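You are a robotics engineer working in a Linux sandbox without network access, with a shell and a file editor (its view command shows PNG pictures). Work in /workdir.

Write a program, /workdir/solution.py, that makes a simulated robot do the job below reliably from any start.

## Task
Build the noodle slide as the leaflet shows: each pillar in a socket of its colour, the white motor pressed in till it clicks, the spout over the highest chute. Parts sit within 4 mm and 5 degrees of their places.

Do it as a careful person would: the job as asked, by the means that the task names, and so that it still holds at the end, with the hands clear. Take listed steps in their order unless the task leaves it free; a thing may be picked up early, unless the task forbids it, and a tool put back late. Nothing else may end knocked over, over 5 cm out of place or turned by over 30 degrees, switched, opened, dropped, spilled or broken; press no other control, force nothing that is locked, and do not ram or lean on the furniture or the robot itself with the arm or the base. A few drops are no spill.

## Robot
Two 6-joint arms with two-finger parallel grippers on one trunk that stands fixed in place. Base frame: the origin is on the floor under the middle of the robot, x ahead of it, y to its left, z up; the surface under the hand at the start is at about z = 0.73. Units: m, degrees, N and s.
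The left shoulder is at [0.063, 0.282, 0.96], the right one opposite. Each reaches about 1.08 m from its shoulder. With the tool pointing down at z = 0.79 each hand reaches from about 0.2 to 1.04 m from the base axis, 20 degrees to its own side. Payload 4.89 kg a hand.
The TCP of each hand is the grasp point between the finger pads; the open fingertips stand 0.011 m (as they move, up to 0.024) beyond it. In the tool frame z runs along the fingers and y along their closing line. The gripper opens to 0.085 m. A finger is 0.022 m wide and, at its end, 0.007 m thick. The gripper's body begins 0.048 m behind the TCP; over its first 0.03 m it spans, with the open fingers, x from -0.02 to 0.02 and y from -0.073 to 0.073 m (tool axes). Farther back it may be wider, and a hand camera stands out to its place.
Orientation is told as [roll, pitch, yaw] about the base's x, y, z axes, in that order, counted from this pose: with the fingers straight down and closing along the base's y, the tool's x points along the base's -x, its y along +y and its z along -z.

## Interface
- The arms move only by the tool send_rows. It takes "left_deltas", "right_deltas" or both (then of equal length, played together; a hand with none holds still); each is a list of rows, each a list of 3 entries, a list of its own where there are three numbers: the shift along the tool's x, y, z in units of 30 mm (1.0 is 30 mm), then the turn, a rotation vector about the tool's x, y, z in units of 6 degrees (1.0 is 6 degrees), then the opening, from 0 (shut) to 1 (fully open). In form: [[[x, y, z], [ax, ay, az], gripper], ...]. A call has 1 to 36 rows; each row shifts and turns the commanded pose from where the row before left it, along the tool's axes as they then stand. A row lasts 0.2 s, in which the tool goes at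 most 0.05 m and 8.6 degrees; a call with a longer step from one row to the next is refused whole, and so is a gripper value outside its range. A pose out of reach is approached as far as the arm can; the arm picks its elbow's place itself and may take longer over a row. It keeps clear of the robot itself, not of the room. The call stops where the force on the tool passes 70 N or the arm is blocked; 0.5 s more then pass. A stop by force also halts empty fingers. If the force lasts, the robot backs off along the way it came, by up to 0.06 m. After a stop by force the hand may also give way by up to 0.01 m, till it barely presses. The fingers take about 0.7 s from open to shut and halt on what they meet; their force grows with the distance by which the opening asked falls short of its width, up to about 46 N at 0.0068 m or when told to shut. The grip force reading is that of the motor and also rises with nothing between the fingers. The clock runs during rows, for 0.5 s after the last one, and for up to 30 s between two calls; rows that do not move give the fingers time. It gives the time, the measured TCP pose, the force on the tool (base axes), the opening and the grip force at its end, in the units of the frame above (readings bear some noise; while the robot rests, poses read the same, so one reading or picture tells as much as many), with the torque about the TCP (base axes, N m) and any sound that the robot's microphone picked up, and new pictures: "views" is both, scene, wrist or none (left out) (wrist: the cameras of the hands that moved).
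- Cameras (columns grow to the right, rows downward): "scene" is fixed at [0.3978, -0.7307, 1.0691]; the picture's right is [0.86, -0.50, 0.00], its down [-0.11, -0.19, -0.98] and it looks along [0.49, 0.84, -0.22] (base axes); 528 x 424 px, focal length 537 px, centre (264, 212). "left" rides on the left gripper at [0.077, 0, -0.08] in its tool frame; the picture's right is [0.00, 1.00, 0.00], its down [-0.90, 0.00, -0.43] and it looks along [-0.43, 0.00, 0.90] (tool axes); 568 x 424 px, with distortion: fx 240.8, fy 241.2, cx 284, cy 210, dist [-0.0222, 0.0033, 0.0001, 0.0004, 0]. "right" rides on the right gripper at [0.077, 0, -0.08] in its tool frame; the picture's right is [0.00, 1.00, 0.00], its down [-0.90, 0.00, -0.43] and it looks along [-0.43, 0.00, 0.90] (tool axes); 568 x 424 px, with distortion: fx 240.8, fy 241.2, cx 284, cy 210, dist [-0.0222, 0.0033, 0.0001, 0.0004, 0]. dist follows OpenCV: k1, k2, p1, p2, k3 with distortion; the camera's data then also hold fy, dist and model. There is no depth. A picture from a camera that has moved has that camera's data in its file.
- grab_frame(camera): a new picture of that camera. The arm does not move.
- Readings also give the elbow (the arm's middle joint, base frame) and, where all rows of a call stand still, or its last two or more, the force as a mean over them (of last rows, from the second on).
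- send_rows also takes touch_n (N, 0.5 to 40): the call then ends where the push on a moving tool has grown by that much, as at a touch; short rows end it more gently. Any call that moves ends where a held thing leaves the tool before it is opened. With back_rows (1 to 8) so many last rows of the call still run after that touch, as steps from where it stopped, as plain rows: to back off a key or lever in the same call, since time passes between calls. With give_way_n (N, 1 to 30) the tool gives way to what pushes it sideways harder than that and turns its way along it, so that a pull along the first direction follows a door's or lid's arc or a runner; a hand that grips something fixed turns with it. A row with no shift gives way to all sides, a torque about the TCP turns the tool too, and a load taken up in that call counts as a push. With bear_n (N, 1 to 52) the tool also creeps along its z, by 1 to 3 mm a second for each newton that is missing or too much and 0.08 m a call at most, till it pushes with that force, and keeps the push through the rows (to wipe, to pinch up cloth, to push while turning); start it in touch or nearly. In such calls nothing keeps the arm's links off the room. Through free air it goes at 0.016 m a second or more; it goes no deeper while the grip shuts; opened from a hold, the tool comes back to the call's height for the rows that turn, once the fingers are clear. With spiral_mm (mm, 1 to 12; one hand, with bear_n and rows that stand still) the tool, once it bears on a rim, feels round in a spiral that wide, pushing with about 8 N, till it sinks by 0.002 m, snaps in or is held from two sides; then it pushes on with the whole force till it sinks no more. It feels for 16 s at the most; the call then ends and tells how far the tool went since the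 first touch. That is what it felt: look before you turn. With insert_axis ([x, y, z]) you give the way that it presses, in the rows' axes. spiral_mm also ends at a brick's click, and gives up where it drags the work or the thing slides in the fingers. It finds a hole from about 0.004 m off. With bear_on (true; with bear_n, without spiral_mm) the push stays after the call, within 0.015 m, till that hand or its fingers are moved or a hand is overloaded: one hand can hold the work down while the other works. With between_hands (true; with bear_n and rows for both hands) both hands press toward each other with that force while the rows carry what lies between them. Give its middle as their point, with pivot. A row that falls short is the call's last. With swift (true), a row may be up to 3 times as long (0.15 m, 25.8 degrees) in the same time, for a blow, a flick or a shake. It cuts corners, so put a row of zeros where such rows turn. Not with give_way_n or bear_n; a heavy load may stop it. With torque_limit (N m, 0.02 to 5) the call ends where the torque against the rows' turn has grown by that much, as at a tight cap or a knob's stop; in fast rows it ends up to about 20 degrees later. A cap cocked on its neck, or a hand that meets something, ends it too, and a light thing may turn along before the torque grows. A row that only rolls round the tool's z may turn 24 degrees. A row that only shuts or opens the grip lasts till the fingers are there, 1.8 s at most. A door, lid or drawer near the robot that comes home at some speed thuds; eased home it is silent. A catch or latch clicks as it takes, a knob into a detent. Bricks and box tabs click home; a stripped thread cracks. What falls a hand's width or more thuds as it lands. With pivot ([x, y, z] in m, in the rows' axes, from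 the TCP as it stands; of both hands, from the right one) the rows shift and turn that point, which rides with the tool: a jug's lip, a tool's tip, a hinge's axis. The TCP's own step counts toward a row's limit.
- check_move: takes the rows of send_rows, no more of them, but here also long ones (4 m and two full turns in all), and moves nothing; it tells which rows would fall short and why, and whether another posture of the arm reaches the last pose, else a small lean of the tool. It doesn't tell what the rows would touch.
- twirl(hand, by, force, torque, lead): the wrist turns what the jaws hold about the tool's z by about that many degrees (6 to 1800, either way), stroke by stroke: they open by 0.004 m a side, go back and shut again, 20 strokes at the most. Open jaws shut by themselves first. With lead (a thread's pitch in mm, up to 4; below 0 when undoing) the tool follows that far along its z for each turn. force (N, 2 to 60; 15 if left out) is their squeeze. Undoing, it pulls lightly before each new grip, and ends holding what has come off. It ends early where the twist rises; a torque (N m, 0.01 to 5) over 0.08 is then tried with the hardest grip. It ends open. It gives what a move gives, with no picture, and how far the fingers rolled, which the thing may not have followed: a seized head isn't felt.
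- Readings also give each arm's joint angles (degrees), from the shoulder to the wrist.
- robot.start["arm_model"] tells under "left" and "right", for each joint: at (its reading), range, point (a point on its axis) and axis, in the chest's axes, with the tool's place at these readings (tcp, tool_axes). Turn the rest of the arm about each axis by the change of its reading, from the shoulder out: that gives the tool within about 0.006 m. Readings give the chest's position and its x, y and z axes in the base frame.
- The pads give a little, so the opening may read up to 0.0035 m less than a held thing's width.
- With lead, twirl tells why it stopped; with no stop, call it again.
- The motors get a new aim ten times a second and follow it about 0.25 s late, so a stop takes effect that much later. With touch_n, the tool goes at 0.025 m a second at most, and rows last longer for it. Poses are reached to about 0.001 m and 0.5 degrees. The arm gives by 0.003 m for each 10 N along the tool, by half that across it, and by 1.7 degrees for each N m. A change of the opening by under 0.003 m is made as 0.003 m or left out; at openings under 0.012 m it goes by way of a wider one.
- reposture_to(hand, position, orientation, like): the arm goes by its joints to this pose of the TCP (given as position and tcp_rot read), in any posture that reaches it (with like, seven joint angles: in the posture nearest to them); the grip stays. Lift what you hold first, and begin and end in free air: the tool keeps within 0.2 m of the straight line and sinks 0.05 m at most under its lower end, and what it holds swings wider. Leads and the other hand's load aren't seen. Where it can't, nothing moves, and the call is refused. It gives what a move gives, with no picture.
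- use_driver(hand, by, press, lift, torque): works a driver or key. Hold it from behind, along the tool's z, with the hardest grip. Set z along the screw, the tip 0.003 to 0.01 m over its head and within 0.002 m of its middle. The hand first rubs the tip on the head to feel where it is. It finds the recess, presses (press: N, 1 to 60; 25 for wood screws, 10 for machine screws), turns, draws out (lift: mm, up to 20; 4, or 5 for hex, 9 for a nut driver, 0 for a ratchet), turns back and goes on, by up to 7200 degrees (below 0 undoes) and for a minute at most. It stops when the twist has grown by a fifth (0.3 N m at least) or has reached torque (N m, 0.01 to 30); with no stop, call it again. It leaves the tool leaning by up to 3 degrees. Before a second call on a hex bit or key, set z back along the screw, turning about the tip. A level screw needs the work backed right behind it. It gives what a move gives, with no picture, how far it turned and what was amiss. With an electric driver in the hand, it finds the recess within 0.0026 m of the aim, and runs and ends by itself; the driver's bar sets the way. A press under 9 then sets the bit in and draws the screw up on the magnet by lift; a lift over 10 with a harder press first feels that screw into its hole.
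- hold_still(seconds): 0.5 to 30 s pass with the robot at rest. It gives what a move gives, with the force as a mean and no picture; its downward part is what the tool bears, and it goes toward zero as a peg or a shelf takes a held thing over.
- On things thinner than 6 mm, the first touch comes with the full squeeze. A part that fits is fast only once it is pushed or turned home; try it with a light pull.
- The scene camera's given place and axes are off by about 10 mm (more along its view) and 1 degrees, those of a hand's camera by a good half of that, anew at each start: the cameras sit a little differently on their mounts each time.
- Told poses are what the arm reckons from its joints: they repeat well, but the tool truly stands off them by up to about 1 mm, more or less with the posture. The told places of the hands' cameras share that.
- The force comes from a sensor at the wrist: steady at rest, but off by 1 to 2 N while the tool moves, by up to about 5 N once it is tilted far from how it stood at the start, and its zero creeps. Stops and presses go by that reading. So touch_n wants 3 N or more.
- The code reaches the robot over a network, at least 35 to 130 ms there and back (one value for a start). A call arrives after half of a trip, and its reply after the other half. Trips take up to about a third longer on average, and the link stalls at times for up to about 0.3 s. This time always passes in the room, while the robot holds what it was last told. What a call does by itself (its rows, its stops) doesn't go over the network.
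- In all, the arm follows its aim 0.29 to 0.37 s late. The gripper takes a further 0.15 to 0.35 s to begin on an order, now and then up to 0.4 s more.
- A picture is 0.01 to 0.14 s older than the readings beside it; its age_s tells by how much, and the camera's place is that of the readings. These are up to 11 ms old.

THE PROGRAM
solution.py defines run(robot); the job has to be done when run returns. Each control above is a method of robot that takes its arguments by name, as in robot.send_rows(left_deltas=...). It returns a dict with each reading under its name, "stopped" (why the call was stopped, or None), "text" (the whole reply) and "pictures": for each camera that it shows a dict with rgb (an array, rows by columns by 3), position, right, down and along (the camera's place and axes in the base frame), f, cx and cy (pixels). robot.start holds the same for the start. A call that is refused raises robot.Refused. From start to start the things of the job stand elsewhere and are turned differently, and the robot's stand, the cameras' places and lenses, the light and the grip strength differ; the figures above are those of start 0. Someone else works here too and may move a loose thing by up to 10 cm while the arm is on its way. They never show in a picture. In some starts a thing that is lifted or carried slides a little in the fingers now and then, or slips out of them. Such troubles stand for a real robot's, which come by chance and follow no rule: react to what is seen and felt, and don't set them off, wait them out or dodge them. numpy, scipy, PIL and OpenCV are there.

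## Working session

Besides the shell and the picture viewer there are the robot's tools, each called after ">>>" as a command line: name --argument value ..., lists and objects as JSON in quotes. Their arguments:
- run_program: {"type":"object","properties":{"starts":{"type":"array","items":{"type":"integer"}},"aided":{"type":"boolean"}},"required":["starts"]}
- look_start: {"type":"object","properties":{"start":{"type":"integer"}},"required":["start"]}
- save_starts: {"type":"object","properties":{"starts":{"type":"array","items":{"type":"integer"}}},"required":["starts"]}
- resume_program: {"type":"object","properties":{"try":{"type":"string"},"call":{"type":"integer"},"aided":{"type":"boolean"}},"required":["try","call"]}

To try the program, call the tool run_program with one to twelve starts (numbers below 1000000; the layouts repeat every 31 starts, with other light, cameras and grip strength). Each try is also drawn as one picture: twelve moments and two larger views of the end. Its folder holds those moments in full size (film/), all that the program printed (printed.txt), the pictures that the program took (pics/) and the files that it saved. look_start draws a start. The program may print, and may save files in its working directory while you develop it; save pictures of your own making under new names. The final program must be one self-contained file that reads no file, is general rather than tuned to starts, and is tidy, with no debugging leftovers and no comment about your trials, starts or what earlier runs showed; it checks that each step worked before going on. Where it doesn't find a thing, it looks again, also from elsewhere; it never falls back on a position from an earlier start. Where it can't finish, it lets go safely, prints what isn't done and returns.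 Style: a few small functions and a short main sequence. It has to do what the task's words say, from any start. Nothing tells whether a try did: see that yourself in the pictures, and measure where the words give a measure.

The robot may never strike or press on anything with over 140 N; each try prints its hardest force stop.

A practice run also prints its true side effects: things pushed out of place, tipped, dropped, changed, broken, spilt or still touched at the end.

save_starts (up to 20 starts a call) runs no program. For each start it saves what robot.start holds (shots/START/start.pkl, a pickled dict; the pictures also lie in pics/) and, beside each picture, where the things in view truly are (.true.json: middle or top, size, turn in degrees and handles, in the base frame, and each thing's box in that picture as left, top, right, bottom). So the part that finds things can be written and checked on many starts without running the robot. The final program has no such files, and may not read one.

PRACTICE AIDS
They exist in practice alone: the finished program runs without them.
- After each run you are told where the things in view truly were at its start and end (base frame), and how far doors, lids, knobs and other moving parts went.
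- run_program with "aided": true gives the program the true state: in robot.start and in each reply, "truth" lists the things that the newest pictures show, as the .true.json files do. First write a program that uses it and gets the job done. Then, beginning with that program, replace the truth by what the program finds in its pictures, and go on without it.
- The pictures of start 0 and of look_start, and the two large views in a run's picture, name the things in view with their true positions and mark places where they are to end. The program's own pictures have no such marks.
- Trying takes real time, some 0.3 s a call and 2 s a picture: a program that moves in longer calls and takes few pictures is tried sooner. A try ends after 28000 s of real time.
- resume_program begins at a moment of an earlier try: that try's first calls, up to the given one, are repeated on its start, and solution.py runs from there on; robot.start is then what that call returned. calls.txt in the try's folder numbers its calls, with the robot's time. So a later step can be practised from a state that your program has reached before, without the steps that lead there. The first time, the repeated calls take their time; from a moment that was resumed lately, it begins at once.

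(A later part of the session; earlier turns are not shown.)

```bash
cd /workdir; cat src/a_geo.py src/b_arm.py src/c_kit.py
```

```text
"""Builds the noodle slide of the leaflet, finding and checking every part with the hand cameras."""
import contextlib
import functools
import itertools
import re
from collections import namedtuple

import cv2
import numpy as np
from scipy.sparse.csgraph import dijkstra
from scipy.spatial.transform import Rotation

MM = 0.001
FAR = 9.0
TABLE_Z = 0.73
UP = np.array([0.0, 0.0, 1.0])


class Trouble(Exception):
    """A step did not work out."""


# ---------------------------------------------------------------- frames and solids

def frame(at=(0, 0, 0), turn=(0, 0, 0)):
    """Pose matrix from a place in mm and a rotation vector in degrees; both may be stacks."""
    at, turn = np.broadcast_arrays(np.asarray(at, float), np.asarray(turn, float))
    pose = np.zeros(at.shape[:-1] + (4, 4))
    pose[..., :3, :3] = Rotation.from_rotvec(np.radians(turn).reshape(-1, 3)).as_matrix().reshape(at.shape + (3,))
    pose[..., :3, 3] = at * MM
    pose[..., 3, 3] = 1
    return pose


def spins(count):
    return frame(turn=np.outer(np.arange(count) * 360 / count, UP))


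def carried(pose, points):
    return points @ np.swapaxes(pose[..., :3, :3], -1, -2) + pose[..., None, :3, 3]


def shifted(pose, by):
    pose = pose.copy()
    pose[..., :3, 3] += by
    return pose


def turn_between(a, b):
    """Rotation vector in degrees, in the axes of a, that turns a into b."""
    return np.degrees(Rotation.from_matrix(np.swapaxes(a[..., :3, :3], -1, -2) @ b[..., :3, :3]).as_rotvec())


def length(v):
    return np.linalg.norm(v, axis=-1)


def unit(v):
    return v / (length(v)[..., None] + 1e-12)


def angle(a, b):
    return np.degrees(np.arccos(np.clip((unit(a) * unit(b)).sum(-1), -1, 1)))


Solid = namedtuple("Solid", "pose low high radius bore colour role")  # a box cut by a tube about its z


def box(low, high, colour, pose=np.eye(4), role="body"):
    """Roles: a body takes up room and shows edges, a pipe shows none at its ends and filler none; paint only shows edges."""
    return Solid(pose, np.array(low) * MM, np.array(high) * MM, FAR, 0.0, colour, role)


def rod(radius, bottom, top, colour, pose=np.eye(4), role="body", bore=0):
    solid = box((-radius, -radius, bottom), (radius, radius, top), colour, pose, role)
    return solid._replace(radius=radius * MM, bore=bore * MM)


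def disc(radius, height, colour, pose=np.eye(4)):
    return rod(radius, height - 0.1, height + 0.1, colour, pose, "paint")


def posed(pose, solids):
    return [solid._replace(pose=pose @ solid.pose) for solid in solids]


def corners(solid):
    """Points whose hull is the solid."""
    if solid.radius < FAR:
        rim = np.clip(solid.radius * RING, solid.low, solid.high)[::2]
        points = [(x, y, z) for x, y, _ in rim for z in (solid.low[2], solid.high[2])]
    else:
        points = list(itertools.product(*zip(solid.low, solid.high)))
    return carried(solid.pose, np.array(points))


def distance(points, solids, up_to=0.12):
    """How far each point is from the nearest of the solids, as far as that is under the given length."""
    flat = points.reshape(-1, 3)
    nearest, low, high = np.full(len(flat), up_to ** 2), flat.min(0) - up_to, flat.max(0) + up_to
    order = np.argsort(flat[:, 2])
    x, y, z = flat[order].T.copy()
    for solid in solids:
        middle = solid.pose[:3] @ np.append((solid.low + solid.high) / 2, 1)
        extent = abs(solid.pose[:3, :3]) @ (solid.high - solid.low) / 2
        if solid.role != "paint" and (middle - extent < high).all() and (middle + extent > low).all():
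            count = np.searchsorted(z, middle[2] + extent[2] + up_to)
            near = np.flatnonzero((abs(x[:count] - middle[0]) < extent[0] + up_to) & (abs(y[:count] - middle[1]) < extent[1] + up_to))
            local = solid.pose[:3, :3].T @ (np.stack([x[near], y[near], z[near]]) - solid.pose[:3, 3:])
            out = np.maximum(np.maximum(solid.low[:, None] - local, local - solid.high[:, None]), 0) ** 2
            radial = np.sqrt(local[0] ** 2 + local[1] ** 2)
            beyond = (radial - np.clip(radial, solid.bore, solid.radius)) ** 2
            nearest[order[near]] = np.minimum(nearest[order[near]], np.maximum(out[0] + out[1], beyond) + out[2])
    return np.sqrt(nearest).reshape(points.shape[:-1])


def clearance(centres, radii, solids, up_to=0.04):
    """For each set of spheres, the least gap to the solids."""
    gaps = np.full(len(centres), up_to)
    for group in (radii < 0.011, radii >= 0.011):
        if group.any() and len(centres):
            apart = distance(centres[:, group], solids, up_to + radii[group].max())
            gaps = np.minimum(gaps, (apart - radii[group]).min(1))
    return gaps


def cast(origin, rays, solids):
    """Range and index of the first solid that each ray meets (FAR where it meets none)."""
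    poses, low, high, radius, bore = (np.array([solid[i] for solid in solids]) for i in range(5))
    toward = carried(poses, (low + high)[:, None] / 2)[:, 0] - origin
    grazing = np.sqrt(np.maximum(length(toward) ** 2 - length(high - low) ** 2 / 4, 0))
    which, ray = np.nonzero(toward @ rays.T >= np.where(grazing > 0, grazing, -FAR)[:, None])
    start = ((origin - poses[:, None, :3, 3]) @ poses[:, :3, :3])[which, 0]
    way = np.einsum("ni,nij->nj", rays[ray], poses[which, :3, :3]) + 1e-12
    a, b = (low[which] - start) / way, (high[which] - start) / way
    square = (way[:, :2] ** 2).sum(1)
    middle = -(way[:, :2] * start[:, :2]).sum(1) / square
    half, hollow = (np.sqrt(np.maximum(middle ** 2 - ((start[:, :2] ** 2).sum(1) - r[which] ** 2) / square, 0)) for r in (radius, bore))
    enter = np.maximum(np.minimum(a, b).max(1), middle - half)
    enter = np.where(abs(enter - middle) < hollow, middle + hollow, enter)
    leave = np.minimum(np.maximum(a, b).min(1), middle + half)
    ranges = np.full((len(solids), len(rays)), FAR)
    ranges[which, ray] = np.where((enter < leave) & (enter > 0), enter, FAR)
    return ranges.min(0), ranges.argmin(0)


def beads(start, end, radius, spacing=None):
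    """Spheres (x, y, z, radius) in a row."""
    start, end = np.array(start, float), np.array(end, float)
    count = int(np.ceil(length(end - start) / (spacing or 1.2 * radius))) + 1
    return np.c_[np.linspace(start, end, count), np.full(count, radius)]


RING = spins(32)[:, :3, 0]

# ---------------------------------------------------------------- the arm's geometry

UPPER_ARM, FOREARM, ELBOW_SIDE, WRIST_SIDE, WRIST_LINK, TOOL_LENGTH = 0.425, 0.392, 0.007, 0.134, 0.1, 0.242
JOINT_LOW = np.radians([-60, -40, 10, -115, 22, -170])
JOINT_HIGH = np.radians([75, 105, 150, 65, 158, 170])
FULL_OPENING = 0.085
CAMERA_MOUNT = frame((77, 0, -80), (0, -25.5, 0)) @ frame(turn=(0, 0, 90))
TOOL_DOWN = frame(turn=(0, 180, 0))


def fingertip(opening):
    """How far the fingertips stand beyond the TCP."""
    return np.sqrt(0.0575 ** 2 - (opening / 2 - 0.0057) ** 2) - 0.033


@functools.lru_cache
def hand_hull(opening):
    """Spheres that fill the gripper with its camera, in the tool frame."""
    half, tip, share = opening / 2 / MM, fingertip(opening) / MM, opening / FULL_OPENING
    crank = (57 + 6 * share, -64 - 23 * share)
    rows = [beads((x, half + 4, tip - 3.5), (x, half + 4, tip - 35), 5, 8) for x in (-7.5, 0, 7.5)]
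    rows.append(beads((0, half + 6, tip - 14), (0, half + 8, tip - 34), 7))
    for x in (-1, 1):
        rows += [beads((6 * x, half + 11, tip - 39), (7 * x, half + 25, tip - 51), 7.5),
                 beads((8 * x, half + 26, tip - 58), (8 * x, *crank), 7.5),
                 beads((13 * x, half + 7.5, tip - 45), (13 * x, 20, -70), 7.5), beads((10 * x, 5, -60), (10 * x, 16, -60), 10)]
    rows += [beads((0, 0, -82), (0, 40, -82), 20), beads((-22, 16, -103), (22, 16, -103), 16, 44)]
    finger = np.vstack(rows)
    body = [beads((0, 0, -125), (0, 0, -285), 44, 40), beads((-40, 0, -83), (-40, 0, -106), 21),
            beads((75, 0, -92), (75, 0, -92), 25), beads((48, 0, -104), (48, 0, -104), 12)]
    return np.vstack([finger, finger * (1, -1, 1, 1), *body]) * MM


class Arm:
    """Kinematics on the elbow-up branch. Joints: pan, shoulder, elbow, wrist pitch, wrist bend, roll."""

    def __init__(self, side, start):
        self.side = side
        self.base = np.add(start["chest position"], start["arm_model"][side]["point"][0])
        self.mirror = np.array([1, -1 if side == "left" else 1, 1])

    @staticmethod
    def plane(pan):
        zero = np.zeros_like(pan)
        return np.stack([np.cos(pan), np.sin(pan), zero], -1), np.stack([-np.sin(pan), np.cos(pan), zero], -1)

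    def joints(self, tool):
        """Joint angles for tool poses, with the elbow stretched where a pose is out of reach."""
        x_axis, z_axis = tool[..., :3, 0] * self.mirror, tool[..., :3, 2] * self.mirror
        wrist = (tool[..., :3, 3] - self.base) * self.mirror - TOOL_LENGTH * z_axis
        pan = np.arctan2(wrist[..., 1], wrist[..., 0]) - np.arcsin(np.minimum(WRIST_SIDE / length(wrist[..., :2]), 1))
        ahead, inward = self.plane(pan)
        link = unit(np.cross(z_axis, inward))
        wrist = wrist - WRIST_LINK * link
        out, up = (wrist * ahead).sum(-1), wrist[..., 2]
        elbow = np.arccos(np.clip((out ** 2 + up ** 2 - UPPER_ARM ** 2 - FOREARM ** 2) / (2 * UPPER_ARM * FOREARM), -1, 1))
        shoulder = np.arctan2(out, up) - np.arctan2(FOREARM * np.sin(elbow), UPPER_ARM + FOREARM * np.cos(elbow))
        pitch = np.arctan2(-link[..., 2], (link * ahead).sum(-1))
        bend = np.radians(angle(z_axis, inward))
        roll = np.arctan2((x_axis * np.cross(link, z_axis)).sum(-1), -(x_axis * link).sum(-1))
        return np.stack([pan, shoulder, elbow, pitch, bend, roll], -1)

    @staticmethod
    def allowed(joints):
        return ((joints > JOINT_LOW) & (joints < JOINT_HIGH)).all(-1)

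    def chain(self, joints):
        """Tool poses and the spheres that fill forearm and wrist."""
        pan, shoulder, elbow, pitch, bend, roll = (joints[..., i, None] for i in range(6))
        ahead, inward = self.plane(pan[..., 0])
        joint = ELBOW_SIDE * inward + UPPER_ARM * (np.sin(shoulder) * ahead + np.cos(shoulder) * UP)
        first = joint + FOREARM * (np.sin(shoulder + elbow) * ahead + np.cos(shoulder + elbow) * UP)
        second = first + (WRIST_SIDE - ELBOW_SIDE) * inward
        link = np.cos(pitch) * ahead - np.sin(pitch) * UP
        z_axis = np.cos(bend) * inward + np.sin(bend) * np.cross(inward, link)
        x_axis = np.sin(roll) * np.cross(link, z_axis) - np.cos(roll) * link
        tool = np.zeros(joints.shape[:-1] + (4, 4))
        tool[..., :3, 0], tool[..., :3, 2] = x_axis * self.mirror, z_axis * self.mirror
        tool[..., :3, 1] = np.cross(tool[..., :3, 2], tool[..., :3, 0])
        tool[..., :3, 3] = (second + WRIST_LINK * link + TOOL_LENGTH * z_axis) * self.mirror + self.base
        tool[..., 3, 3] = 1
        links = ([joint + share * (first - joint) for share in np.linspace(0, 1, 9)]
                 + [first + step * inward for step in (-0.02, 0.045, 0.09)]
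                 + [second + step * link for step in (-0.02, 0.02, 0.06)])
        return tool, np.stack(links, -2) * self.mirror + self.base


LINK_RADII = np.array([0.07, 0.06] + [0.048] * 7 + [0.05] * 6)



# ---------------------------------------------------------------- the kit (sizes in mm)

PILLAR_LENGTH = {"red": 50, "yellow": 97, "white": 144, "blue": 191, "black": 238}
SOCKETS = {"red": [(-55, -30), (-55, 40)], "yellow": [(-10, -85), (60, -85)], "white": [(115, -40), (115, 30)],
           "blue": [(70, 85), (0, 85)], "black": [(30, 0)]}
FLOW = {"red": 90, "yellow": 180, "white": -90, "blue": 0}
MOTOR_RING, BASKET_RING, TUB_FLOOR = (-118, 85), (-55, 93), 12
RACK_TOP, CHUTE_RACK_TOP = 29, 22
RACK_HOLES = ([(x, y, 12.2) for x in (0, -152) for y in (-90, -30, 30, 90)]
              + [(-76, 90, 12.2), (-76, 30, 6), (-76, -90, 6), (-228, -90, 6), (-228, 90, 6)])
CHUTE_ROWS = (-105, -35, 35, 105)
CHUTE_HOLES = [(x, y, 6) for x in CHUTE_ROWS for y in (-35, 35)]
TILTS = (0, 7, 15, 22, 30, 38, 45, 60)
GRIP = np.dtype([("pose", float, (4, 4)), ("width", float), ("fee", float)])  # the tool on a part, and how poor that is
RESTING_DOUBT, LEVEL_DOUBT = (8, 8, 1, 0.5, 0.5, 6), (10, 10, 0, 0, 0, 3)  # mm along and degrees about x, y, z
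PAD = np.mgrid[-6:7:3, :1, -22:-3:3].reshape(3, -1).T * MM  # the middle of a finger's pad, from its tip
TABLE = box((350, -1000, 0), (1600, 1000, TABLE_Z / MM), "board", role="filler")
TROUGH = frame((-17.5, 0, 34.4), (0, 95, 0))


class Thing:
    """A rigid thing made of solids. It moves with its carrier.

    While it is not found its pose is None, and its ghost holds the solids that stood where it was last seen.
    rests are the ways in which it may stand on the table or in a rack, falls those in which it may be tilted after a fall;
    leeway is how far from those it may be turned about the vertical, doubt how freely a fit may move it there."""

    def __init__(self, name, shape, rests=(np.eye(4),), falls=(), round_=False, leeway=180, doubt=RESTING_DOUBT):
        self.name, self.shape, self.round, self.doubt = name, shape, round_, doubt
        self.carrier = self.local = self.last_seen = None
        self.merit, self.ghost = 0.0, []
        lines = [line for solid in shape if solid.role in ("body", "paint") for line in creases(solid)]
        self.points, self.tangents = (np.vstack(column) for column in zip(*lines))
        self.middle = (self.points.min(0) + self.points.max(0)) / 2
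        self.size = length(self.points - self.middle).max()
        self.swatches = swatches(shape, self.middle, self.size)
        self.rests, self.leeway = rests, leeway
        self.falls = [shifted(fall, -carried(fall, self.points)[:, 2].min() * UP) for fall in falls]

    @property
    def pose(self):
        if self.carrier is None:
            return self.local
        return None if self.carrier.pose is None else self.carrier.pose @ self.local

    @pose.setter
    def pose(self, pose):
        if pose is None:
            self.carrier = None
        self.local = pose if self.carrier is None else np.linalg.inv(self.carrier.pose) @ pose

    def moved(self, pose):
        self.pose = pose
        return self

    def ride(self, carrier):
        pose, self.carrier = self.pose, carrier
        self.pose = pose

    @property
    def centre(self):
        return carried(self.pose, self.middle)[0]

    @property
    def solids(self):
        return [] if self.pose is None else posed(self.pose, self.shape)

    def outline(self, eye):
        """Points and tangents of its creases and of the contours that its rods show to the eye."""
        lines = [(self.points, self.tangents)]
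        for solid in self.shape:
            local = (eye - solid.pose[:3, 3]) @ solid.pose[:3, :3]
            if solid.role in ("body", "pipe") and 1.2 * solid.radius < length(local[:2]):
                for bearing in np.arctan2(local[1], local[0]) + np.array([-1, 1]) * np.arccos(solid.radius / length(local[:2])):
                    x, y = solid.radius * np.cos(bearing), solid.radius * np.sin(bearing)
                    if x >= solid.low[0]:
                        lines.append(stroke(solid.pose, (x, y, solid.low[2]), (x, y, solid.high[2])))
        return (np.vstack(column) for column in zip(*lines))


class Part(Thing):
    """A thing to be built in: how deep it goes into its seat and how to grip it.

    foot is the radius of the hole that it fits, parks are the ways in which it may be set down on the table."""

    def __init__(self, name, shape, depth, grips, foot=None, parks=(np.eye(4),), **ways):
        super().__init__(name, shape, **ways)
        self.depth, self.foot, self.parks = depth * MM, foot, parks
        self.seat = None
        self.hull = np.vstack([skin(solid) for solid in shape if solid.role != "paint"])
        self.grips = self.fitting(np.array(grips, GRIP))

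    def fitting(self, grips):
        """The grips that the open hand can take and leave without touching the part."""
        for width, (slack, back) in itertools.product(set(grips["width"]), ((0.006, 0), (0.018, 0), (0.018, 0.015), (0.018, 0.03))):
            hull = hand_hull(width + slack) - (0, 0, back, 0)
            grips = grips[(grips["width"] != width) | (clearance(carried(grips["pose"], hull[:, :3]), hull[:, 3], self.shape, 0.005) > 0.001)]
        return grips

    def odd_grips(self, dice, count=6000):
        """Grips strewn round the usual ones, in which both pads still bear on the part."""
        grips = dice.choice(self.grips, count)
        tips = frame(np.outer(fingertip(grips["width"]) / MM - 8, UP))
        jitter = frame(dice.normal(0, (4, 0, 4), (count, 3)), dice.normal(0, (0, 20, 0), (count, 3)))
        grips["pose"] = grips["pose"] @ tips @ jitter @ np.linalg.inv(tips)
        if self.round:
            grips["pose"] = frame(dice.normal(0, 10 * UP, (count, 3)), dice.uniform(0, 360 * UP, (count, 3))) @ grips["pose"]
        grips["fee"] += 3
        for side in (-0.5, 0.5):
            pads = PAD + np.c_[np.zeros(len(grips)), side * grips["width"], fingertip(grips["width"])][:, None]
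            grips = grips[distance(carried(grips["pose"], pads), self.shape, 0.002).min(1) < 0.0005]
        return grips


def grips_about(anchor, width, tilts, insets, spins_=(0,), fee=0):
    """Grips whose fingers lean about the closing line and reach past the anchor (a pose) by the insets."""
    return [(anchor @ frame(turn=(0, 0, spin)) @ frame(turn=(0, side * tilt, 0)) @ TOOL_DOWN @ frame((0, 0, inset - fingertip(width * MM) / MM)),
             width * MM, fee + (tilt / 35) ** 2 + (side * tilt >= 45) + (max(insets) - inset) / 5)
            for spin in spins_ for tilt in tilts for side in ((-1, 1) if tilt else (1,)) for inset in insets]


def grips_by_ends(top, insets):
    """Grips on the two end faces of a round part that lies."""
    return grips_about(frame((0, 0, top / 2), (90, 0, 0)), top, [0], insets, fee=4) if top < 60 else []


def grips_on_rod(top, width):
    """Grips on the upper end of a rod, the deeper the safer, and across it for when it lies."""
    ends = [grips_about(frame((0, 0, top - depth)), width, TILTS, insets, fee=fee)
            for depth, insets, fee in ((29, [16], 0), (20, [16], 1), (11, (4, 9, 13, 16), 2.5))]
    across = [grips_about(frame((0, 0, height)), width, [tilt], [inset], fee=1)
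              for height in np.linspace(15, top - 20, top // 35 + 1) for tilt, inset in ((65, 5), (90, 8), (115, 5))]
    return sum(ends + across, grips_by_ends(top, (6, 0)))


def skin(solid):
    """Small spheres all over a rod."""
    ring = np.clip(solid.radius * RING[::4], solid.low, solid.high) * (1, 1, 0)
    heights = np.linspace(solid.low[2], solid.high[2], int(np.ceil((solid.high[2] - solid.low[2]) / 0.025)) + 1)
    points = carried(solid.pose, np.vstack([ring + z * UP for z in heights]))
    return np.c_[points, np.full(len(points), MM)]


def stroke(pose, start, end):
    start, end = carried(pose, np.array([start, end]))
    count = int(np.clip(length(end - start) / 0.005, 1, 16))
    return start + np.outer((np.arange(count) + 0.5) / count, end - start), np.tile(unit(end - start), (count, 1))


def creases(solid):
    spans = [(low, high) if high - low > 0.0005 else (high,) for low, high in zip(solid.low, solid.high)]
    if solid.radius < FAR:
        ring = RING[::1 if solid.radius > 0.015 else 2]
        ring = ring[ring[:, 0] * solid.radius >= solid.low[0] - 1e-6]
        circles = [(solid.radius, z) for z in spans[2]] + [(solid.bore, solid.high[2])] * (solid.bore > 0)
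        return [(carried(solid.pose, ring * radius + z * UP), np.cross(UP, ring) @ solid.pose[:3, :3].T) for radius, z in circles]
    pairs = itertools.combinations(itertools.product(*spans), 2)
    return [stroke(solid.pose, a, b) for a, b in pairs if np.count_nonzero(np.subtract(a, b)) == 1]


def swatches(shape, middle, size):
    """Points spread over the surface of a shape: for each colour, the points and the ways from which they show."""
    dice = np.random.default_rng(0)
    hulls = [corners(solid) for solid in shape]
    aims = np.vstack([dice.dirichlet(np.full(len(hull), 0.1), 12) @ hull for hull in hulls])
    found = {}
    for way in unit(dice.normal(size=(40, 3))):
        eye = middle + (0.3 + size) * way
        rays = unit(aims + dice.normal(0, 0.001, aims.shape) - eye)
        for ray, reach, index in zip(rays, *cast(eye, rays, shape)):
            if reach < FAR and shape[index].colour not in ("any", "board"):
                found.setdefault(shape[index].colour, []).append((eye + reach * ray, way))
    return {colour: dice.permutation(np.array(rows))[:240] for colour, rows in found.items()}


def lying(height, tilt=90, spin=0):
    return frame((0, 0, height), (0, tilt, 0)) @ frame(turn=(0, 0, spin))


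def tumbles(tilts, spins_=(0,), first=np.eye(4)):
    return [lying(0, tilt, spin) @ first for tilt in tilts for spin in spins_]


def make_tub():
    shape = [box((-150, -130, 0), (150, 130, TUB_FLOOR), "board", role="filler")]
    for side in (-1, 1):
        shape += [box((-4, -138, 0), (4, 138, 36), "any", frame((154 * side, 0, 0))),
                  box((-158, -4, 0), (158, 4, 36), "any", frame((0, 134 * side, 0)))]
    rings = [(place, 17.2, 12.3, 32, colour) for colour, places in SOCKETS.items() for place in places]
    for place, outer, inner, top, colour in rings + [(MOTOR_RING, 27, 23.3, 18.5, "any"), (BASKET_RING, 30.5, 25.7, 14, "any")]:
        shape.append(rod(outer, TUB_FLOOR, top, colour, frame((*place, 0)), bore=inner))
    return Thing("tub", shape, doubt=LEVEL_DOUBT)


def make_leaflet():
    lean = frame(turn=(0, 29.5, 0))
    shape = [box((0, -212, 0), (0.2, 212, 304), "any", lean), box((2, -200, 0), (60, 200, 290), "any", lean, "filler"),
             box((-0.1, -212, 0), (0, 212, 100), "paper", lean, "filler"), box((-25, -237, -1), (15, 237, 0), "wood", role="filler"),
             box((20, -216, 0), (200, 216, 1), "any", role="filler")]
    return Thing("leaflet", shape, leeway=45)


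def make_rack(name, low, high, holes, bare_to):
    """A board with holes (x, y, radius); up to x = bare_to they are small enough to lay things across."""
    rack = Thing(name, [box(low, high, "board")] + [disc(radius, high[2], "any", frame((x, y, 0))) for x, y, radius in holes],
                 doubt=LEVEL_DOUBT)
    rack.holes = [((x, y, high[2]), radius) for x, y, radius in holes]
    rack.bare = box(low, (bare_to, *high[1:]), "board")
    return rack


def make_pillar(colour):
    top = PILLAR_LENGTH[colour]
    shape = [rod(11.8, 0, top, "green"), rod(12, top - 18, top - 4, colour),
             rod(11.7, top - 1, top + 0.05, "cream", role="filler"), disc(6.1, top - 0.6, "any")]
    shape += [rod(12, node - 1.7, node + 2.4, "any", role="paint") for node in range(50, top - 25, 55)]
    return Part(colour + " pillar", shape, 20, grips_on_rod(top, 24), foot=12.2, parks=[np.eye(4), lying(12)],
                rests=[frame((0, 0, 2.5))], falls=tumbles([0, *range(30, 151, 10), 180]), round_=True)


def make_riser():
    shape = [rod(14, 0, 100, "white"), rod(5.8, -22, 0, "white"), rod(13.9, 99, 100.05, "any", role="filler"), disc(6.1, 99.4, "any")]
    return Part("riser", shape, 22, grips_on_rod(100, 28), foot=6, parks=[lying(14)], rests=[frame((0, 0, RACK_TOP))],
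                falls=tumbles([0, *range(30, 151, 10), 180]), round_=True)


def make_motor():
    shape = [rod(23, 0, 47.2, "white"), rod(19.9, 47.2, 49.9, "white", role="filler"), disc(20, 50, "any"), disc(6.3, 49.3, "any"),
             rod(23, 9.8, 19.2, "any", role="paint"), rod(23, 13.8, 15.2, "any", role="paint")]
    grips = grips_about(frame((0, 0, 31)), 46, TILTS, (4, 10, 16)) + grips_about(frame((0, 0, 22)), 46, (90, 120, 140), [10])
    grips += grips_by_ends(50, (-6, 8))
    return Part("motor", shape, 8, grips, parks=[np.eye(4), lying(23)], falls=tumbles(range(0, 181, 18)), round_=True)


def make_basket():
    shape = [disc(25, 0.5, "any"), rod(24.9, 0, 20, "brown", role="filler"), rod(26.8, 20, 39.8, "brown", role="filler"),
             rod(29, 39.8, 40, "rim", bore=25.7)]
    grips = grips_about(frame((0, 0, 37)), 58, TILTS, (9, 16, 23)) + grips_about(frame((0, 0, 33)), 57, (90, 120, 140), [6])
    grips += grips_by_ends(40, (-10, 0))
    return Part("basket", shape, 4, grips, parks=[np.eye(4), lying(25, 84)], falls=tumbles(range(0, 181, 12)), round_=True)


def trough(radius, start, end, colour, role, bore=0):
    """The lower half of a rod along a chute."""
    return rod(radius, start, end, colour, TROUGH, role, bore)._replace(low=np.array([0, -radius, start]) * MM)


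def make_chute():
    shape = [trough(21, -95, 95, "cream", "body", 17.4), trough(21.1, -94.9, 94.9, "green", "filler", 21),
             trough(17.4, -94, -89.6, "cream", "filler")]
    for low, high in (((-21, -95), (-17.4, 95)), ((17.4, -95), (21, 95)), ((-17.4, -94), (17.4, -89.6))):
        shape += [box((-6.3, *low), (-6.1, *high), "rim", TROUGH, "paint"), box((-6.1, *low), (0, *high), "any", TROUGH, "filler")]
    for side in (-1, 1):
        shape += [rod(9, 0, 13 - 3 * side, "green", frame((35 * side, 0, 0))), rod(5.8, -15, 0, "any", frame((35 * side, 0, 0)))]
    grips = [grip for along in (-45, 0, 45) for roll in range(-30, 31, 10) for grip in
             grips_about(frame((along - 14, 0, 34.1 - 0.087 * along), (roll, 0, 0)), 42, (0, 15, 30, 45), (9, 17, 25), (0, 180),
                         abs(along) / 25 + abs(roll) / 7)]
    grips += grips_about(TROUGH @ frame((-6.2, 0, -91.8), (0, -90, 0)), 4.4, (0, 15, 30, 37), [12], (90, 270), 10)
    return Part("chute", shape, 15, grips, parks=[frame((0, 0, 15))], rests=[frame((0, 0, CHUTE_RACK_TOP))],
                falls=tumbles(range(60, 121, 10), range(0, 360, 24), frame(turn=(0, 90, 0))))


def make_spout():
    shape = [rod(14, 0, 36, "white"), rod(6, -21, 0, "white"), rod(4.5, 14, 55, "white", frame((0, 0, 25), (0, 90, 0)), "pipe"),
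             rod(4.5, -2.4, 2.4, "white", frame((59.9, 0, 22.9), (0, 135, 0)), "pipe"),
             rod(4.5, 10, 18, "white", frame((62, 0, 0)), "pipe"), disc(4.5, 10, "any", frame((62, 0, 0)))]
    grips = grips_about(frame((0, 0, 22)), 28, (0, 15, 30, 45), (10, 16), (0, 180))
    grips += grips_about(frame((0, 0, 22)), 28, (0, 15, 30, 45), (10, 16), (-155, -25, 25, 155), 1.2)
    for tilt, height, inset in ((40, -3, -3.5), (50, 1.5, 0), (60, 4.2, 1.5), (75, 6.3, 6), (90, 7, 9), (90, 7, 4), (110, 6, 6), (130, 6, 5)):
        grips += grips_about(frame((0, 0, height)), 28, [tilt], [inset], (-98, -82, 82, 98))
        grips += grips_about(frame((0, 0, height)), 28, [tilt], [inset], (-112, -68, 68, 112), 2)
    for side in (-1, 1):
        grips += grips_about(frame((2, 0, 7), (90 * side, 0, 0)), 58, (0, 15, 30), [7], (0, 180), 8)
    sides = [lying(14, 90, 82), lying(14, 90, -82)]
    return Part("spout", shape, 22, grips, foot=6, parks=sides, rests=[frame((0, 0, RACK_TOP))] + sides,
                falls=tumbles(range(30, 151, 20), range(0, 360, 30)))


def make_dish():
    shape = [rod(27.8, 5.5, 21.7, "red"), rod(19.8, 0.1, 5.5, "red", role="filler"), disc(19.9, 0, "any"), rod(5.5, -15, 0, "any"),
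             disc(25.3, 21.7, "green")]
    rests = [lying(15, 41), frame((0, 0, 15)), frame((0, 0, RACK_TOP))]
    grips = grips_about(frame((0, 0, 14)), 56, TILTS, (6, 12, 18))
    return Part("dish", shape, 15, grips, foot=6, parks=rests[:1], rests=rests, falls=tumbles(range(0, 181, 20)), round_=True)


def make_kit():
    """The things by kind, in the order in which they are easiest to tell apart."""
    pillars = {colour: [make_pillar(colour) for _ in SOCKETS[colour]] for colour in ("black", "blue", "white", "yellow")}
    return {"tub": [make_tub()], "leaflet": [make_leaflet()], **pillars, "dish": [make_dish()],
            "red": [make_pillar("red"), make_pillar("red")], "chute": [make_chute() for _ in FLOW],
            "riser": [make_riser(), make_riser()], "motor": [make_motor()], "basket": [make_basket()], "spout": [make_spout()]}
```

```bash
cd /workdir; cat src/g_hand.py src/j_build.py
```

```text
# ---------------------------------------------------------------- moving a hand

class Hand:
    """An arm with its gripper and camera. Its pose is that of the tool."""

    def __init__(self, robot, side):
        self.robot, self.side, self.arm = robot, side, Arm(side, robot.start)
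        self.home = frame((450, 600 if side == "left" else -600, 1150)) @ TOOL_DOWN
        self.mount, self.tuned, self.tints = CAMERA_MOUNT, False, []
        self.opening, self.clicked = FULL_OPENING, False
        self.held = self.span = self.slack = None
        self.read(robot.start)

    def read(self, reply):
        self.pose = np.eye(4)
        self.pose[:3, :3] = Rotation.from_euler("xyz", reply[self.side + "_tcp_rot"], degrees=True).as_matrix() @ TOOL_DOWN[:3, :3]
        self.pose[:3, 3] = reply[self.side + "_position"]
        self.width, self.force = reply[self.side + "_width"], np.array(reply[self.side + "_contact_force"])
        self.clicked |= bool(re.search("heard.*(snap|click)", reply["text"]))

    def picture(self):
        return View(self.robot.grab_frame(camera=self.side)["pictures"][self.side], self)

    def send(self, poses, **options):
        """Leads the tool through the poses, one in each row. Returns why it was stopped, or None."""
        poses = np.array([self.pose, *poses])
        shifts = np.einsum("ni,nij->nj", np.diff(poses[:, :3, 3], axis=0), poses[:-1, :3, :3]) / 0.03
        turns = turn_between(poses[:-1], poses[1:]) / 6
        rows = [[shift, turn, self.opening / FULL_OPENING] for shift, turn in zip(shifts.round(5).tolist(), turns.round(5).tolist())]
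        for first in range(0, len(rows), 36):
            try:
                reply = self.robot.send_rows(**{self.side + "_deltas": rows[first:first + 36]}, **options)
            except self.robot.Refused as refusal:
                raise Trouble(f"a move was refused: {refusal}") from refusal
            self.read(reply)
            if reply["stopped"]:
                return reply["stopped"]
        return None

    def follow(self, poses):
        stopped = self.send(poses)
        if stopped or length(self.pose[:3, 3] - poses[-1][:3, 3]) > 0.008:
            raise Trouble(f"the {self.side} hand did not arrive: {stopped or 'out of reach'}")

    def line(self, goal, step):
        """Poses along the straight way to the goal, and two more to come to rest."""
        shift, turn = goal[:3, 3] - self.pose[:3, 3], turn_between(self.pose, goal)
        count = int(max(length(shift) / step, length(turn) / 4)) + 1
        shares = np.minimum(np.arange(1, count + 3) / count, 1)[:, None]
        return list(shifted(self.pose @ frame(turn=shares * turn), shares * shift))

    def move(self, goal, step=0.015):
        self.follow(self.line(goal, step))

    def adjust(self, goal):
        """Moves to a goal nearby, unless the tool is as good as there."""
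        for _ in range(2):
            if length(goal[:3, 3] - self.pose[:3, 3]) > 0.0006 or length(turn_between(self.pose, goal)) > 0.3:
                self.move(goal, 0.005)

    def feel(self, goal, force, step):
        """Goes straight toward the goal till it pushes with the force. Returns how far short it ended."""
        self.send(self.line(goal, step), touch_n=force)
        return length(goal[:3, 3] - self.pose[:3, 3])

    def above(self, goal):
        return self.pose[2, 3] - goal[2, 3]

    def bear_down(self, force, rows, **options):
        self.send([self.pose] * rows, bear_n=force, insert_axis=(-self.pose[2, :3]).tolist(), **options)

    def ease(self, unloaded):
        """Gives way till the force is as it was in free air."""
        for _ in range(4):
            if length(self.force - unloaded) > 4:
                self.send([shifted(self.pose, 0.0002 * (self.force - unloaded))] * 2)

    def set_fingers(self, opening):
        self.opening = opening
        if abs(opening - self.width) > 0.002:
            self.send([self.pose] * 5)

    def hull(self):
        """Spheres that fill the hand and what it holds, in the tool's frame."""
        hull = guarded_hull(self.width)
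        if self.held:
            hull = np.vstack([hull, np.c_[carried(self.held.local, self.held.hull[:, :3]), self.held.hull[:, 3]]])
        return hull

    def withdraw(self, opening):
        """Opens the fingers and draws them back."""
        self.set_fingers(opening)
        self.move(backed(self.pose, HOVER), 0.01)

    def let_go(self):
        part, self.held = self.held, None
        part.ride(None)
        self.withdraw(self.span + self.slack)


# ---------------------------------------------------------------- taking a part and putting it in

NEAR_DOUBT = (4, 4, 0.5, 0.5, 0.5, 3)
HELD_DOUBT, SLID_DOUBT = (2, 0.7, 2, 1, 2, 1), (6, 0.7, 6, 1, 6, 1)
SLIDES = np.mgrid[-21:21.1:0.75, :1, -21:21.1:0.75].reshape(3, -1).T * MM
BASE_DOUBT = (1.5, 1.5, 0, 0, 0, 0.4)
SEATED_DOUBT = (2, 2, 2, 1.5, 1.5, 1.5)
OVERSHOOT = 0.005
SURE_TUB, FAINT, STILL_THERE = 0.15, 0.22, 0.13


def sight(site, part, views):
    """Fits a loose part to close pictures, or gives it up as lost."""
    planned = part.pose
    if settle(part, views, site.solids(part), NEAR_DOUBT, (10, 6, 3, 2, 2)) < SURE:
        site.lose(part)
        raise Trouble("it is not where it was")
    if length(carried(planned, part.middle) - part.centre) > 0.006 or length(turn_between(planned, part.pose)) > 5:
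        raise Trouble("it stands otherwise than planned for")


def take(site, move):
    """Grips the part, aiming by pictures on the way, and lifts it clear."""
    hand, part, opening = move.hand, move.part, move.width + move.slack
    site.travel(hand, backed(part.pose @ move.grip, HOVER), opening)
    views = [hand.picture()]
    sight(site, part, views)
    hand.adjust(backed(part.pose @ move.grip, HOVER))
    try:
        if hand.feel(part.pose @ move.grip, 6, 0.005) > 0.004:
            raise Trouble("the fingers met something")
        sight(site, part, views + [hand.picture()])
        hand.adjust(part.pose @ move.grip)
        hand.set_fingers(0)
        if abs(hand.width - move.width) > 0.0045:
            raise Trouble("the fingers did not close on it")
    except Trouble:
        hand.withdraw(opening)
        raise
    hand.held, hand.span, hand.slack = part, move.width, move.slack
    part.ride(hand)
    lift(site, hand, part.centre[2] + part.depth + LIFT)


def lift(site, hand, height):
    """Raises the held part till its middle is at the height, going on where it has slid in the fingers."""
    for _ in range(3):
        if hand.held.centre[2] < height - 0.006:
            if hand.feel(shifted(hand.pose, (height - hand.held.centre[2]) * UP), 30, 0.005) > 0.008:
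                raise Trouble("it did not come free")
            check_hold(site, hand, hand.picture())


def check_grip(site, hand):
    if abs(hand.width - hand.span) > min(0.008, hand.span - 0.0005):
        site.lose(hand.held)
        raise Trouble("it has left the fingers")


def check_hold(site, hand, view, trust=0.06):
    """Finds how the held part sits in the fingers. A slide is believed only if it suits the picture better by the trust."""
    check_grip(site, hand)
    part, others = hand.held, site.solids(hand.held)
    pitched = hand.pose @ frame(turn=np.outer(np.arange(-12, 13), (0, 1, 0))) @ part.local
    slid = scan(part, [view], [], pitched, SLIDES @ hand.pose[:3, :3].T, 4)
    found = []
    for pose, doubt, bonus in [(part.pose, HELD_DOUBT, trust)] + [(pose, SLID_DOUBT, 0) for pose in slid]:
        part.pose = pose
        fit(part, [view], others, doubt, (4, 3, 2, 2), np.linalg.inv(part.local))
        found.append((merit(part, [view], others) + bonus, part.pose))
    part.pose = max(found, key=lambda pair: pair[0])[1]


def check_bases(site, seat, views):
    """Fits what the seat belongs to."""
    tub, others = site.tub, site.solids(site.tub)
    if seat.final and in_sight(tub, views, others) and settle(tub, views, others, BASE_DOUBT, (8, 4, 2, 2)) < SURE_TUB:
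        site.lose(tub)
        raise Trouble("the tub is not where it was")
    for base in seat.bases:
        if base is not tub:
            if base.carrier is tub:
                base.pose = base.seat.goal(base)
            fit(base, views, site.solids(base), BASE_DOUBT)


def line_up(site, hand, seat, side_views):
    """Brings the held part just over its seat, by pictures. Returns the pose of the tool that seats it."""
    part = hand.held
    for _ in range(4):
        view = hand.picture()
        check_hold(site, hand, view)
        check_bases(site, seat, [view] + side_views)
        goal = seat.goal(part) @ np.linalg.inv(part.local)
        turn, aside = length(turn_between(hand.pose, goal)), length(goal[:2, 3] - hand.pose[:2, 3])
        if turn > 10 or aside > 0.015:
            raise Trouble("it has shifted")
        hand.adjust(shifted(goal, (part.depth + 0.008) * UP))
        if turn < 1.5 and aside < 0.003:
            break
    return goal


def insert(site, hand, seat):
    """Lowers the held part into its seat, feeling for the hole if it lands on the rim and pushing on if it sticks."""
    part = hand.held
    snug, side_views = seat.bases and part.depth > 0.005, []
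    for spiral in (4, 6):
        goal, unloaded = line_up(site, hand, seat, side_views), hand.force
        hand.feel(shifted(goal, -OVERSHOOT * UP), 14 if snug else 5, 0.002)
        if snug and hand.above(goal) > 0.7 * part.depth:
            hand.bear_down(12, 10, spiral_mm=spiral)
        for force in (20, 28):
            if snug and 0.003 < hand.above(goal) < 0.7 * part.depth:
                hand.ease(unloaded)
                hand.feel(shifted(hand.pose, -(hand.above(goal) + OVERSHOOT) * UP), force, 0.001)
        seated = hand.above(goal) < (max(0.0045, 0.45 * part.depth) if snug else 0.007)
        hand.ease(unloaded)
        if seated:
            return
        hand.move(shifted(hand.pose, (part.depth + LIFT - hand.above(goal)) * UP), 0.005)
        above = hand.pose
        side_views = [site.look([hand], seat.pose[:3, 3] + 0.03 * RING[::4] + 0.03 * UP, 0.2, [hand.picture()])]
        check_hold(site, hand, side_views[0], trust=0)
        site.travel(hand, above)
    raise Trouble("it does not go in")


def check_seated(site, hand, part, seat):
    """Makes sure, from several sides if need be, that the part sits on its seat."""
    views = [hand.picture()]
    while True:
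        part.pose = seat.goal(part)
        check_bases(site, seat, views)
        part.pose = seat.goal(part)
        if not seat.bases and len(views) > 1:
            nudge(part, views, site.solids(part))
        seen = settle(part, views, site.solids(part), SEATED_DOUBT) > (SURE if len(views) < 3 else FAINT)
        if seen and max(seat.miss(part)) < 4:
            part.pose = seat.goal(part)
            return
        if len(views) == 3:
            if seen and not seat.final:
                return
            if not seen:
                site.lose(part)
            raise Trouble("it does not sit right")
        views.append(site.look_at([hand] + site.hands, part, 0.15, views))


def put(site, move):
    """Carries the held part to its target, seats it, lets go and checks it."""
    hand, part, seat = move.hand, move.part, move.target
    site.travel(hand, shifted(move.tool, (part.depth + LIFT) * UP))
    insert(site, hand, seat)
    hand.let_go()
    if not (part.name == "motor" and site.clicked()):
        check_seated(site, hand, part, seat)
    if seat.final:
        build_in(site, part, seat)


def build_in(site, part, seat):
    """Notes that a seated part belongs to the slide; the motor is pressed home first."""
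    part.pose, part.seat = seat.goal(part), seat
    if part.name == "motor":
        press_home(site, part)
    part.ride(site.tub)


def look_over(site, steps):
    """Looks at the slide from all round, and gives up as lost whatever has come off the pillars or the motor."""
    views, place = [], site.tub.centre + 0.1 * UP
    for hand in site.nearest_hands(place):
        site.look_round([hand], place, 0.25, views, 3)
    for part, seat in steps:
        if part.carrier is site.tub and site.tub not in seat.bases:
            others, pose = site.solids(part), part.pose
            clear = facing(views, part, others, 3)
            gone = in_sight(part, clear, others) and settle(part, clear, others, SEATED_DOUBT) < STILL_THERE
            part.pose = pose
            if gone or any(base.pose is None for base in seat.bases):
                site.lose(part)


def held_as_planned(move):
    slip = move.part.local @ move.grip
    return length(slip[:3, 3]) < 0.003 and length(turn_between(np.eye(4), slip)) < 3


def account_for(site, part):
    """Notes what has left the fingers and looks for whatever is missing. Tells whether the part and the tub are there."""
    for hand in site.hands:
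        if hand.held:
            with contextlib.suppress(Trouble):
                check_grip(site, hand)
    missing = [thing for thing in (site.tub, *site.lost, part) if thing.pose is None]
    if missing:
        site.find(missing[0])
    return site.tub.pose is not None and part.pose is not None


def bring(site, part, seat):
    """Gets the part onto its seat, trying other grips and ways when something fails. Returns how often it did."""
    troubles = 0
    for moves in range(30):
        if troubles == 8 or not account_for(site, part):
            break
        try:
            if part.carrier is None and max(seat.miss(part)) < 3:
                build_in(site, part, seat)
                return troubles
            move = choose(site, part, seat)
            if not move.hand.held:
                take(site, move)
            if held_as_planned(move):
                put(site, move)
                if move.target is seat:
                    return troubles
        except Trouble as trouble:
            troubles += 1
            print(f"{part.name}: {trouble}")
        part.grips["fee"] += site.dice.uniform(0, 0.5 * troubles + 0.1 * moves, len(part.grips))
    raise Trouble(f"the {part.name} could not be placed")


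def press_home(site, motor):
    """Presses on the motor with shut fingers, harder each time, till it has clicked."""
    if site.clicked():
        return
    leans = np.vstack([spins(12) @ frame(turn=(0, lean, 0)) for lean in (-40, -25, -12, 0, 12, 25, 40)])
    tools = shifted(backed(leans @ TOOL_DOWN, fingertip(0)), carried(motor.pose, 0.066 * UP)[0])
    costs = np.array([tool_costs(hand.arm, tools, 0, 0, -0.02, site.obstacles(hand, motor)) + 20 * (1 + tools[:, 2, 2])
                      + length(hand.arm.joints(tools) - hand.arm.joints(hand.pose)) for hand in site.hands])
    if np.isinf(costs.min()):
        raise Trouble("no hand can press on it")
    side, turn = np.unravel_index(costs.argmin(), costs.shape)
    hand, tool = site.hands[side], tools[turn]
    site.travel(hand, tool, 0.0)
    unloaded = hand.force
    on_top = 0.001 < hand.feel(shifted(tool, -(0.016 + OVERSHOOT) * UP), 10, 0.002) < 0.017
    for force in (30, 42, 52, 52):
        if on_top and not site.clicked():
            hand.bear_down(force, 12)
    hand.ease(unloaded)
    hand.move(tool)
    if not site.clicked():
        site.lose(motor)
        raise Trouble("it did not click")


def stand_down(site):
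    """Sets down what a hand may still hold, and takes both hands clear of the table."""
    for hand in sorted(site.hands, key=lambda hand: hand.held is None):
        try:
            if hand.held:
                with contextlib.suppress(Trouble):
                    site.travel(hand, shifted(parking(site, hand.held).tool, (hand.held.depth + LIFT) * UP))
                hand.feel(shifted(hand.pose, (TABLE_Z - hand.pose[2, 3]) * UP), 6, 0.004)
                hand.let_go()
            site.travel(hand, hand.home)
        except Trouble as trouble:
            print(f"The {hand.side} hand is not clear: {trouble}.")


def unbuilt(site, steps):
    return [(part, seat) for part, seat in steps if part.carrier is not site.tub]


def build(site, steps):
    """Takes the steps in their order. The slide is looked over after any trouble and at the end."""
    for _ in range(len(steps) + 6):
        if unbuilt(site, steps):
            troubles = bring(site, *unbuilt(site, steps)[0])
            if troubles or not unbuilt(site, steps):
                look_over(site, steps)
    if unbuilt(site, steps):
        raise Trouble("parts keep coming off")


def run(robot):
    site = Site(robot)
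    steps = leaflet_steps(site)
    try:
        site.get_acquainted(robot.start)
        build(site, steps)
    except Trouble as trouble:
        print(f"Stopped, as {trouble}. Not built in: {', '.join(part.name for part, _ in unbuilt(site, steps))}.")
    stand_down(site)
```

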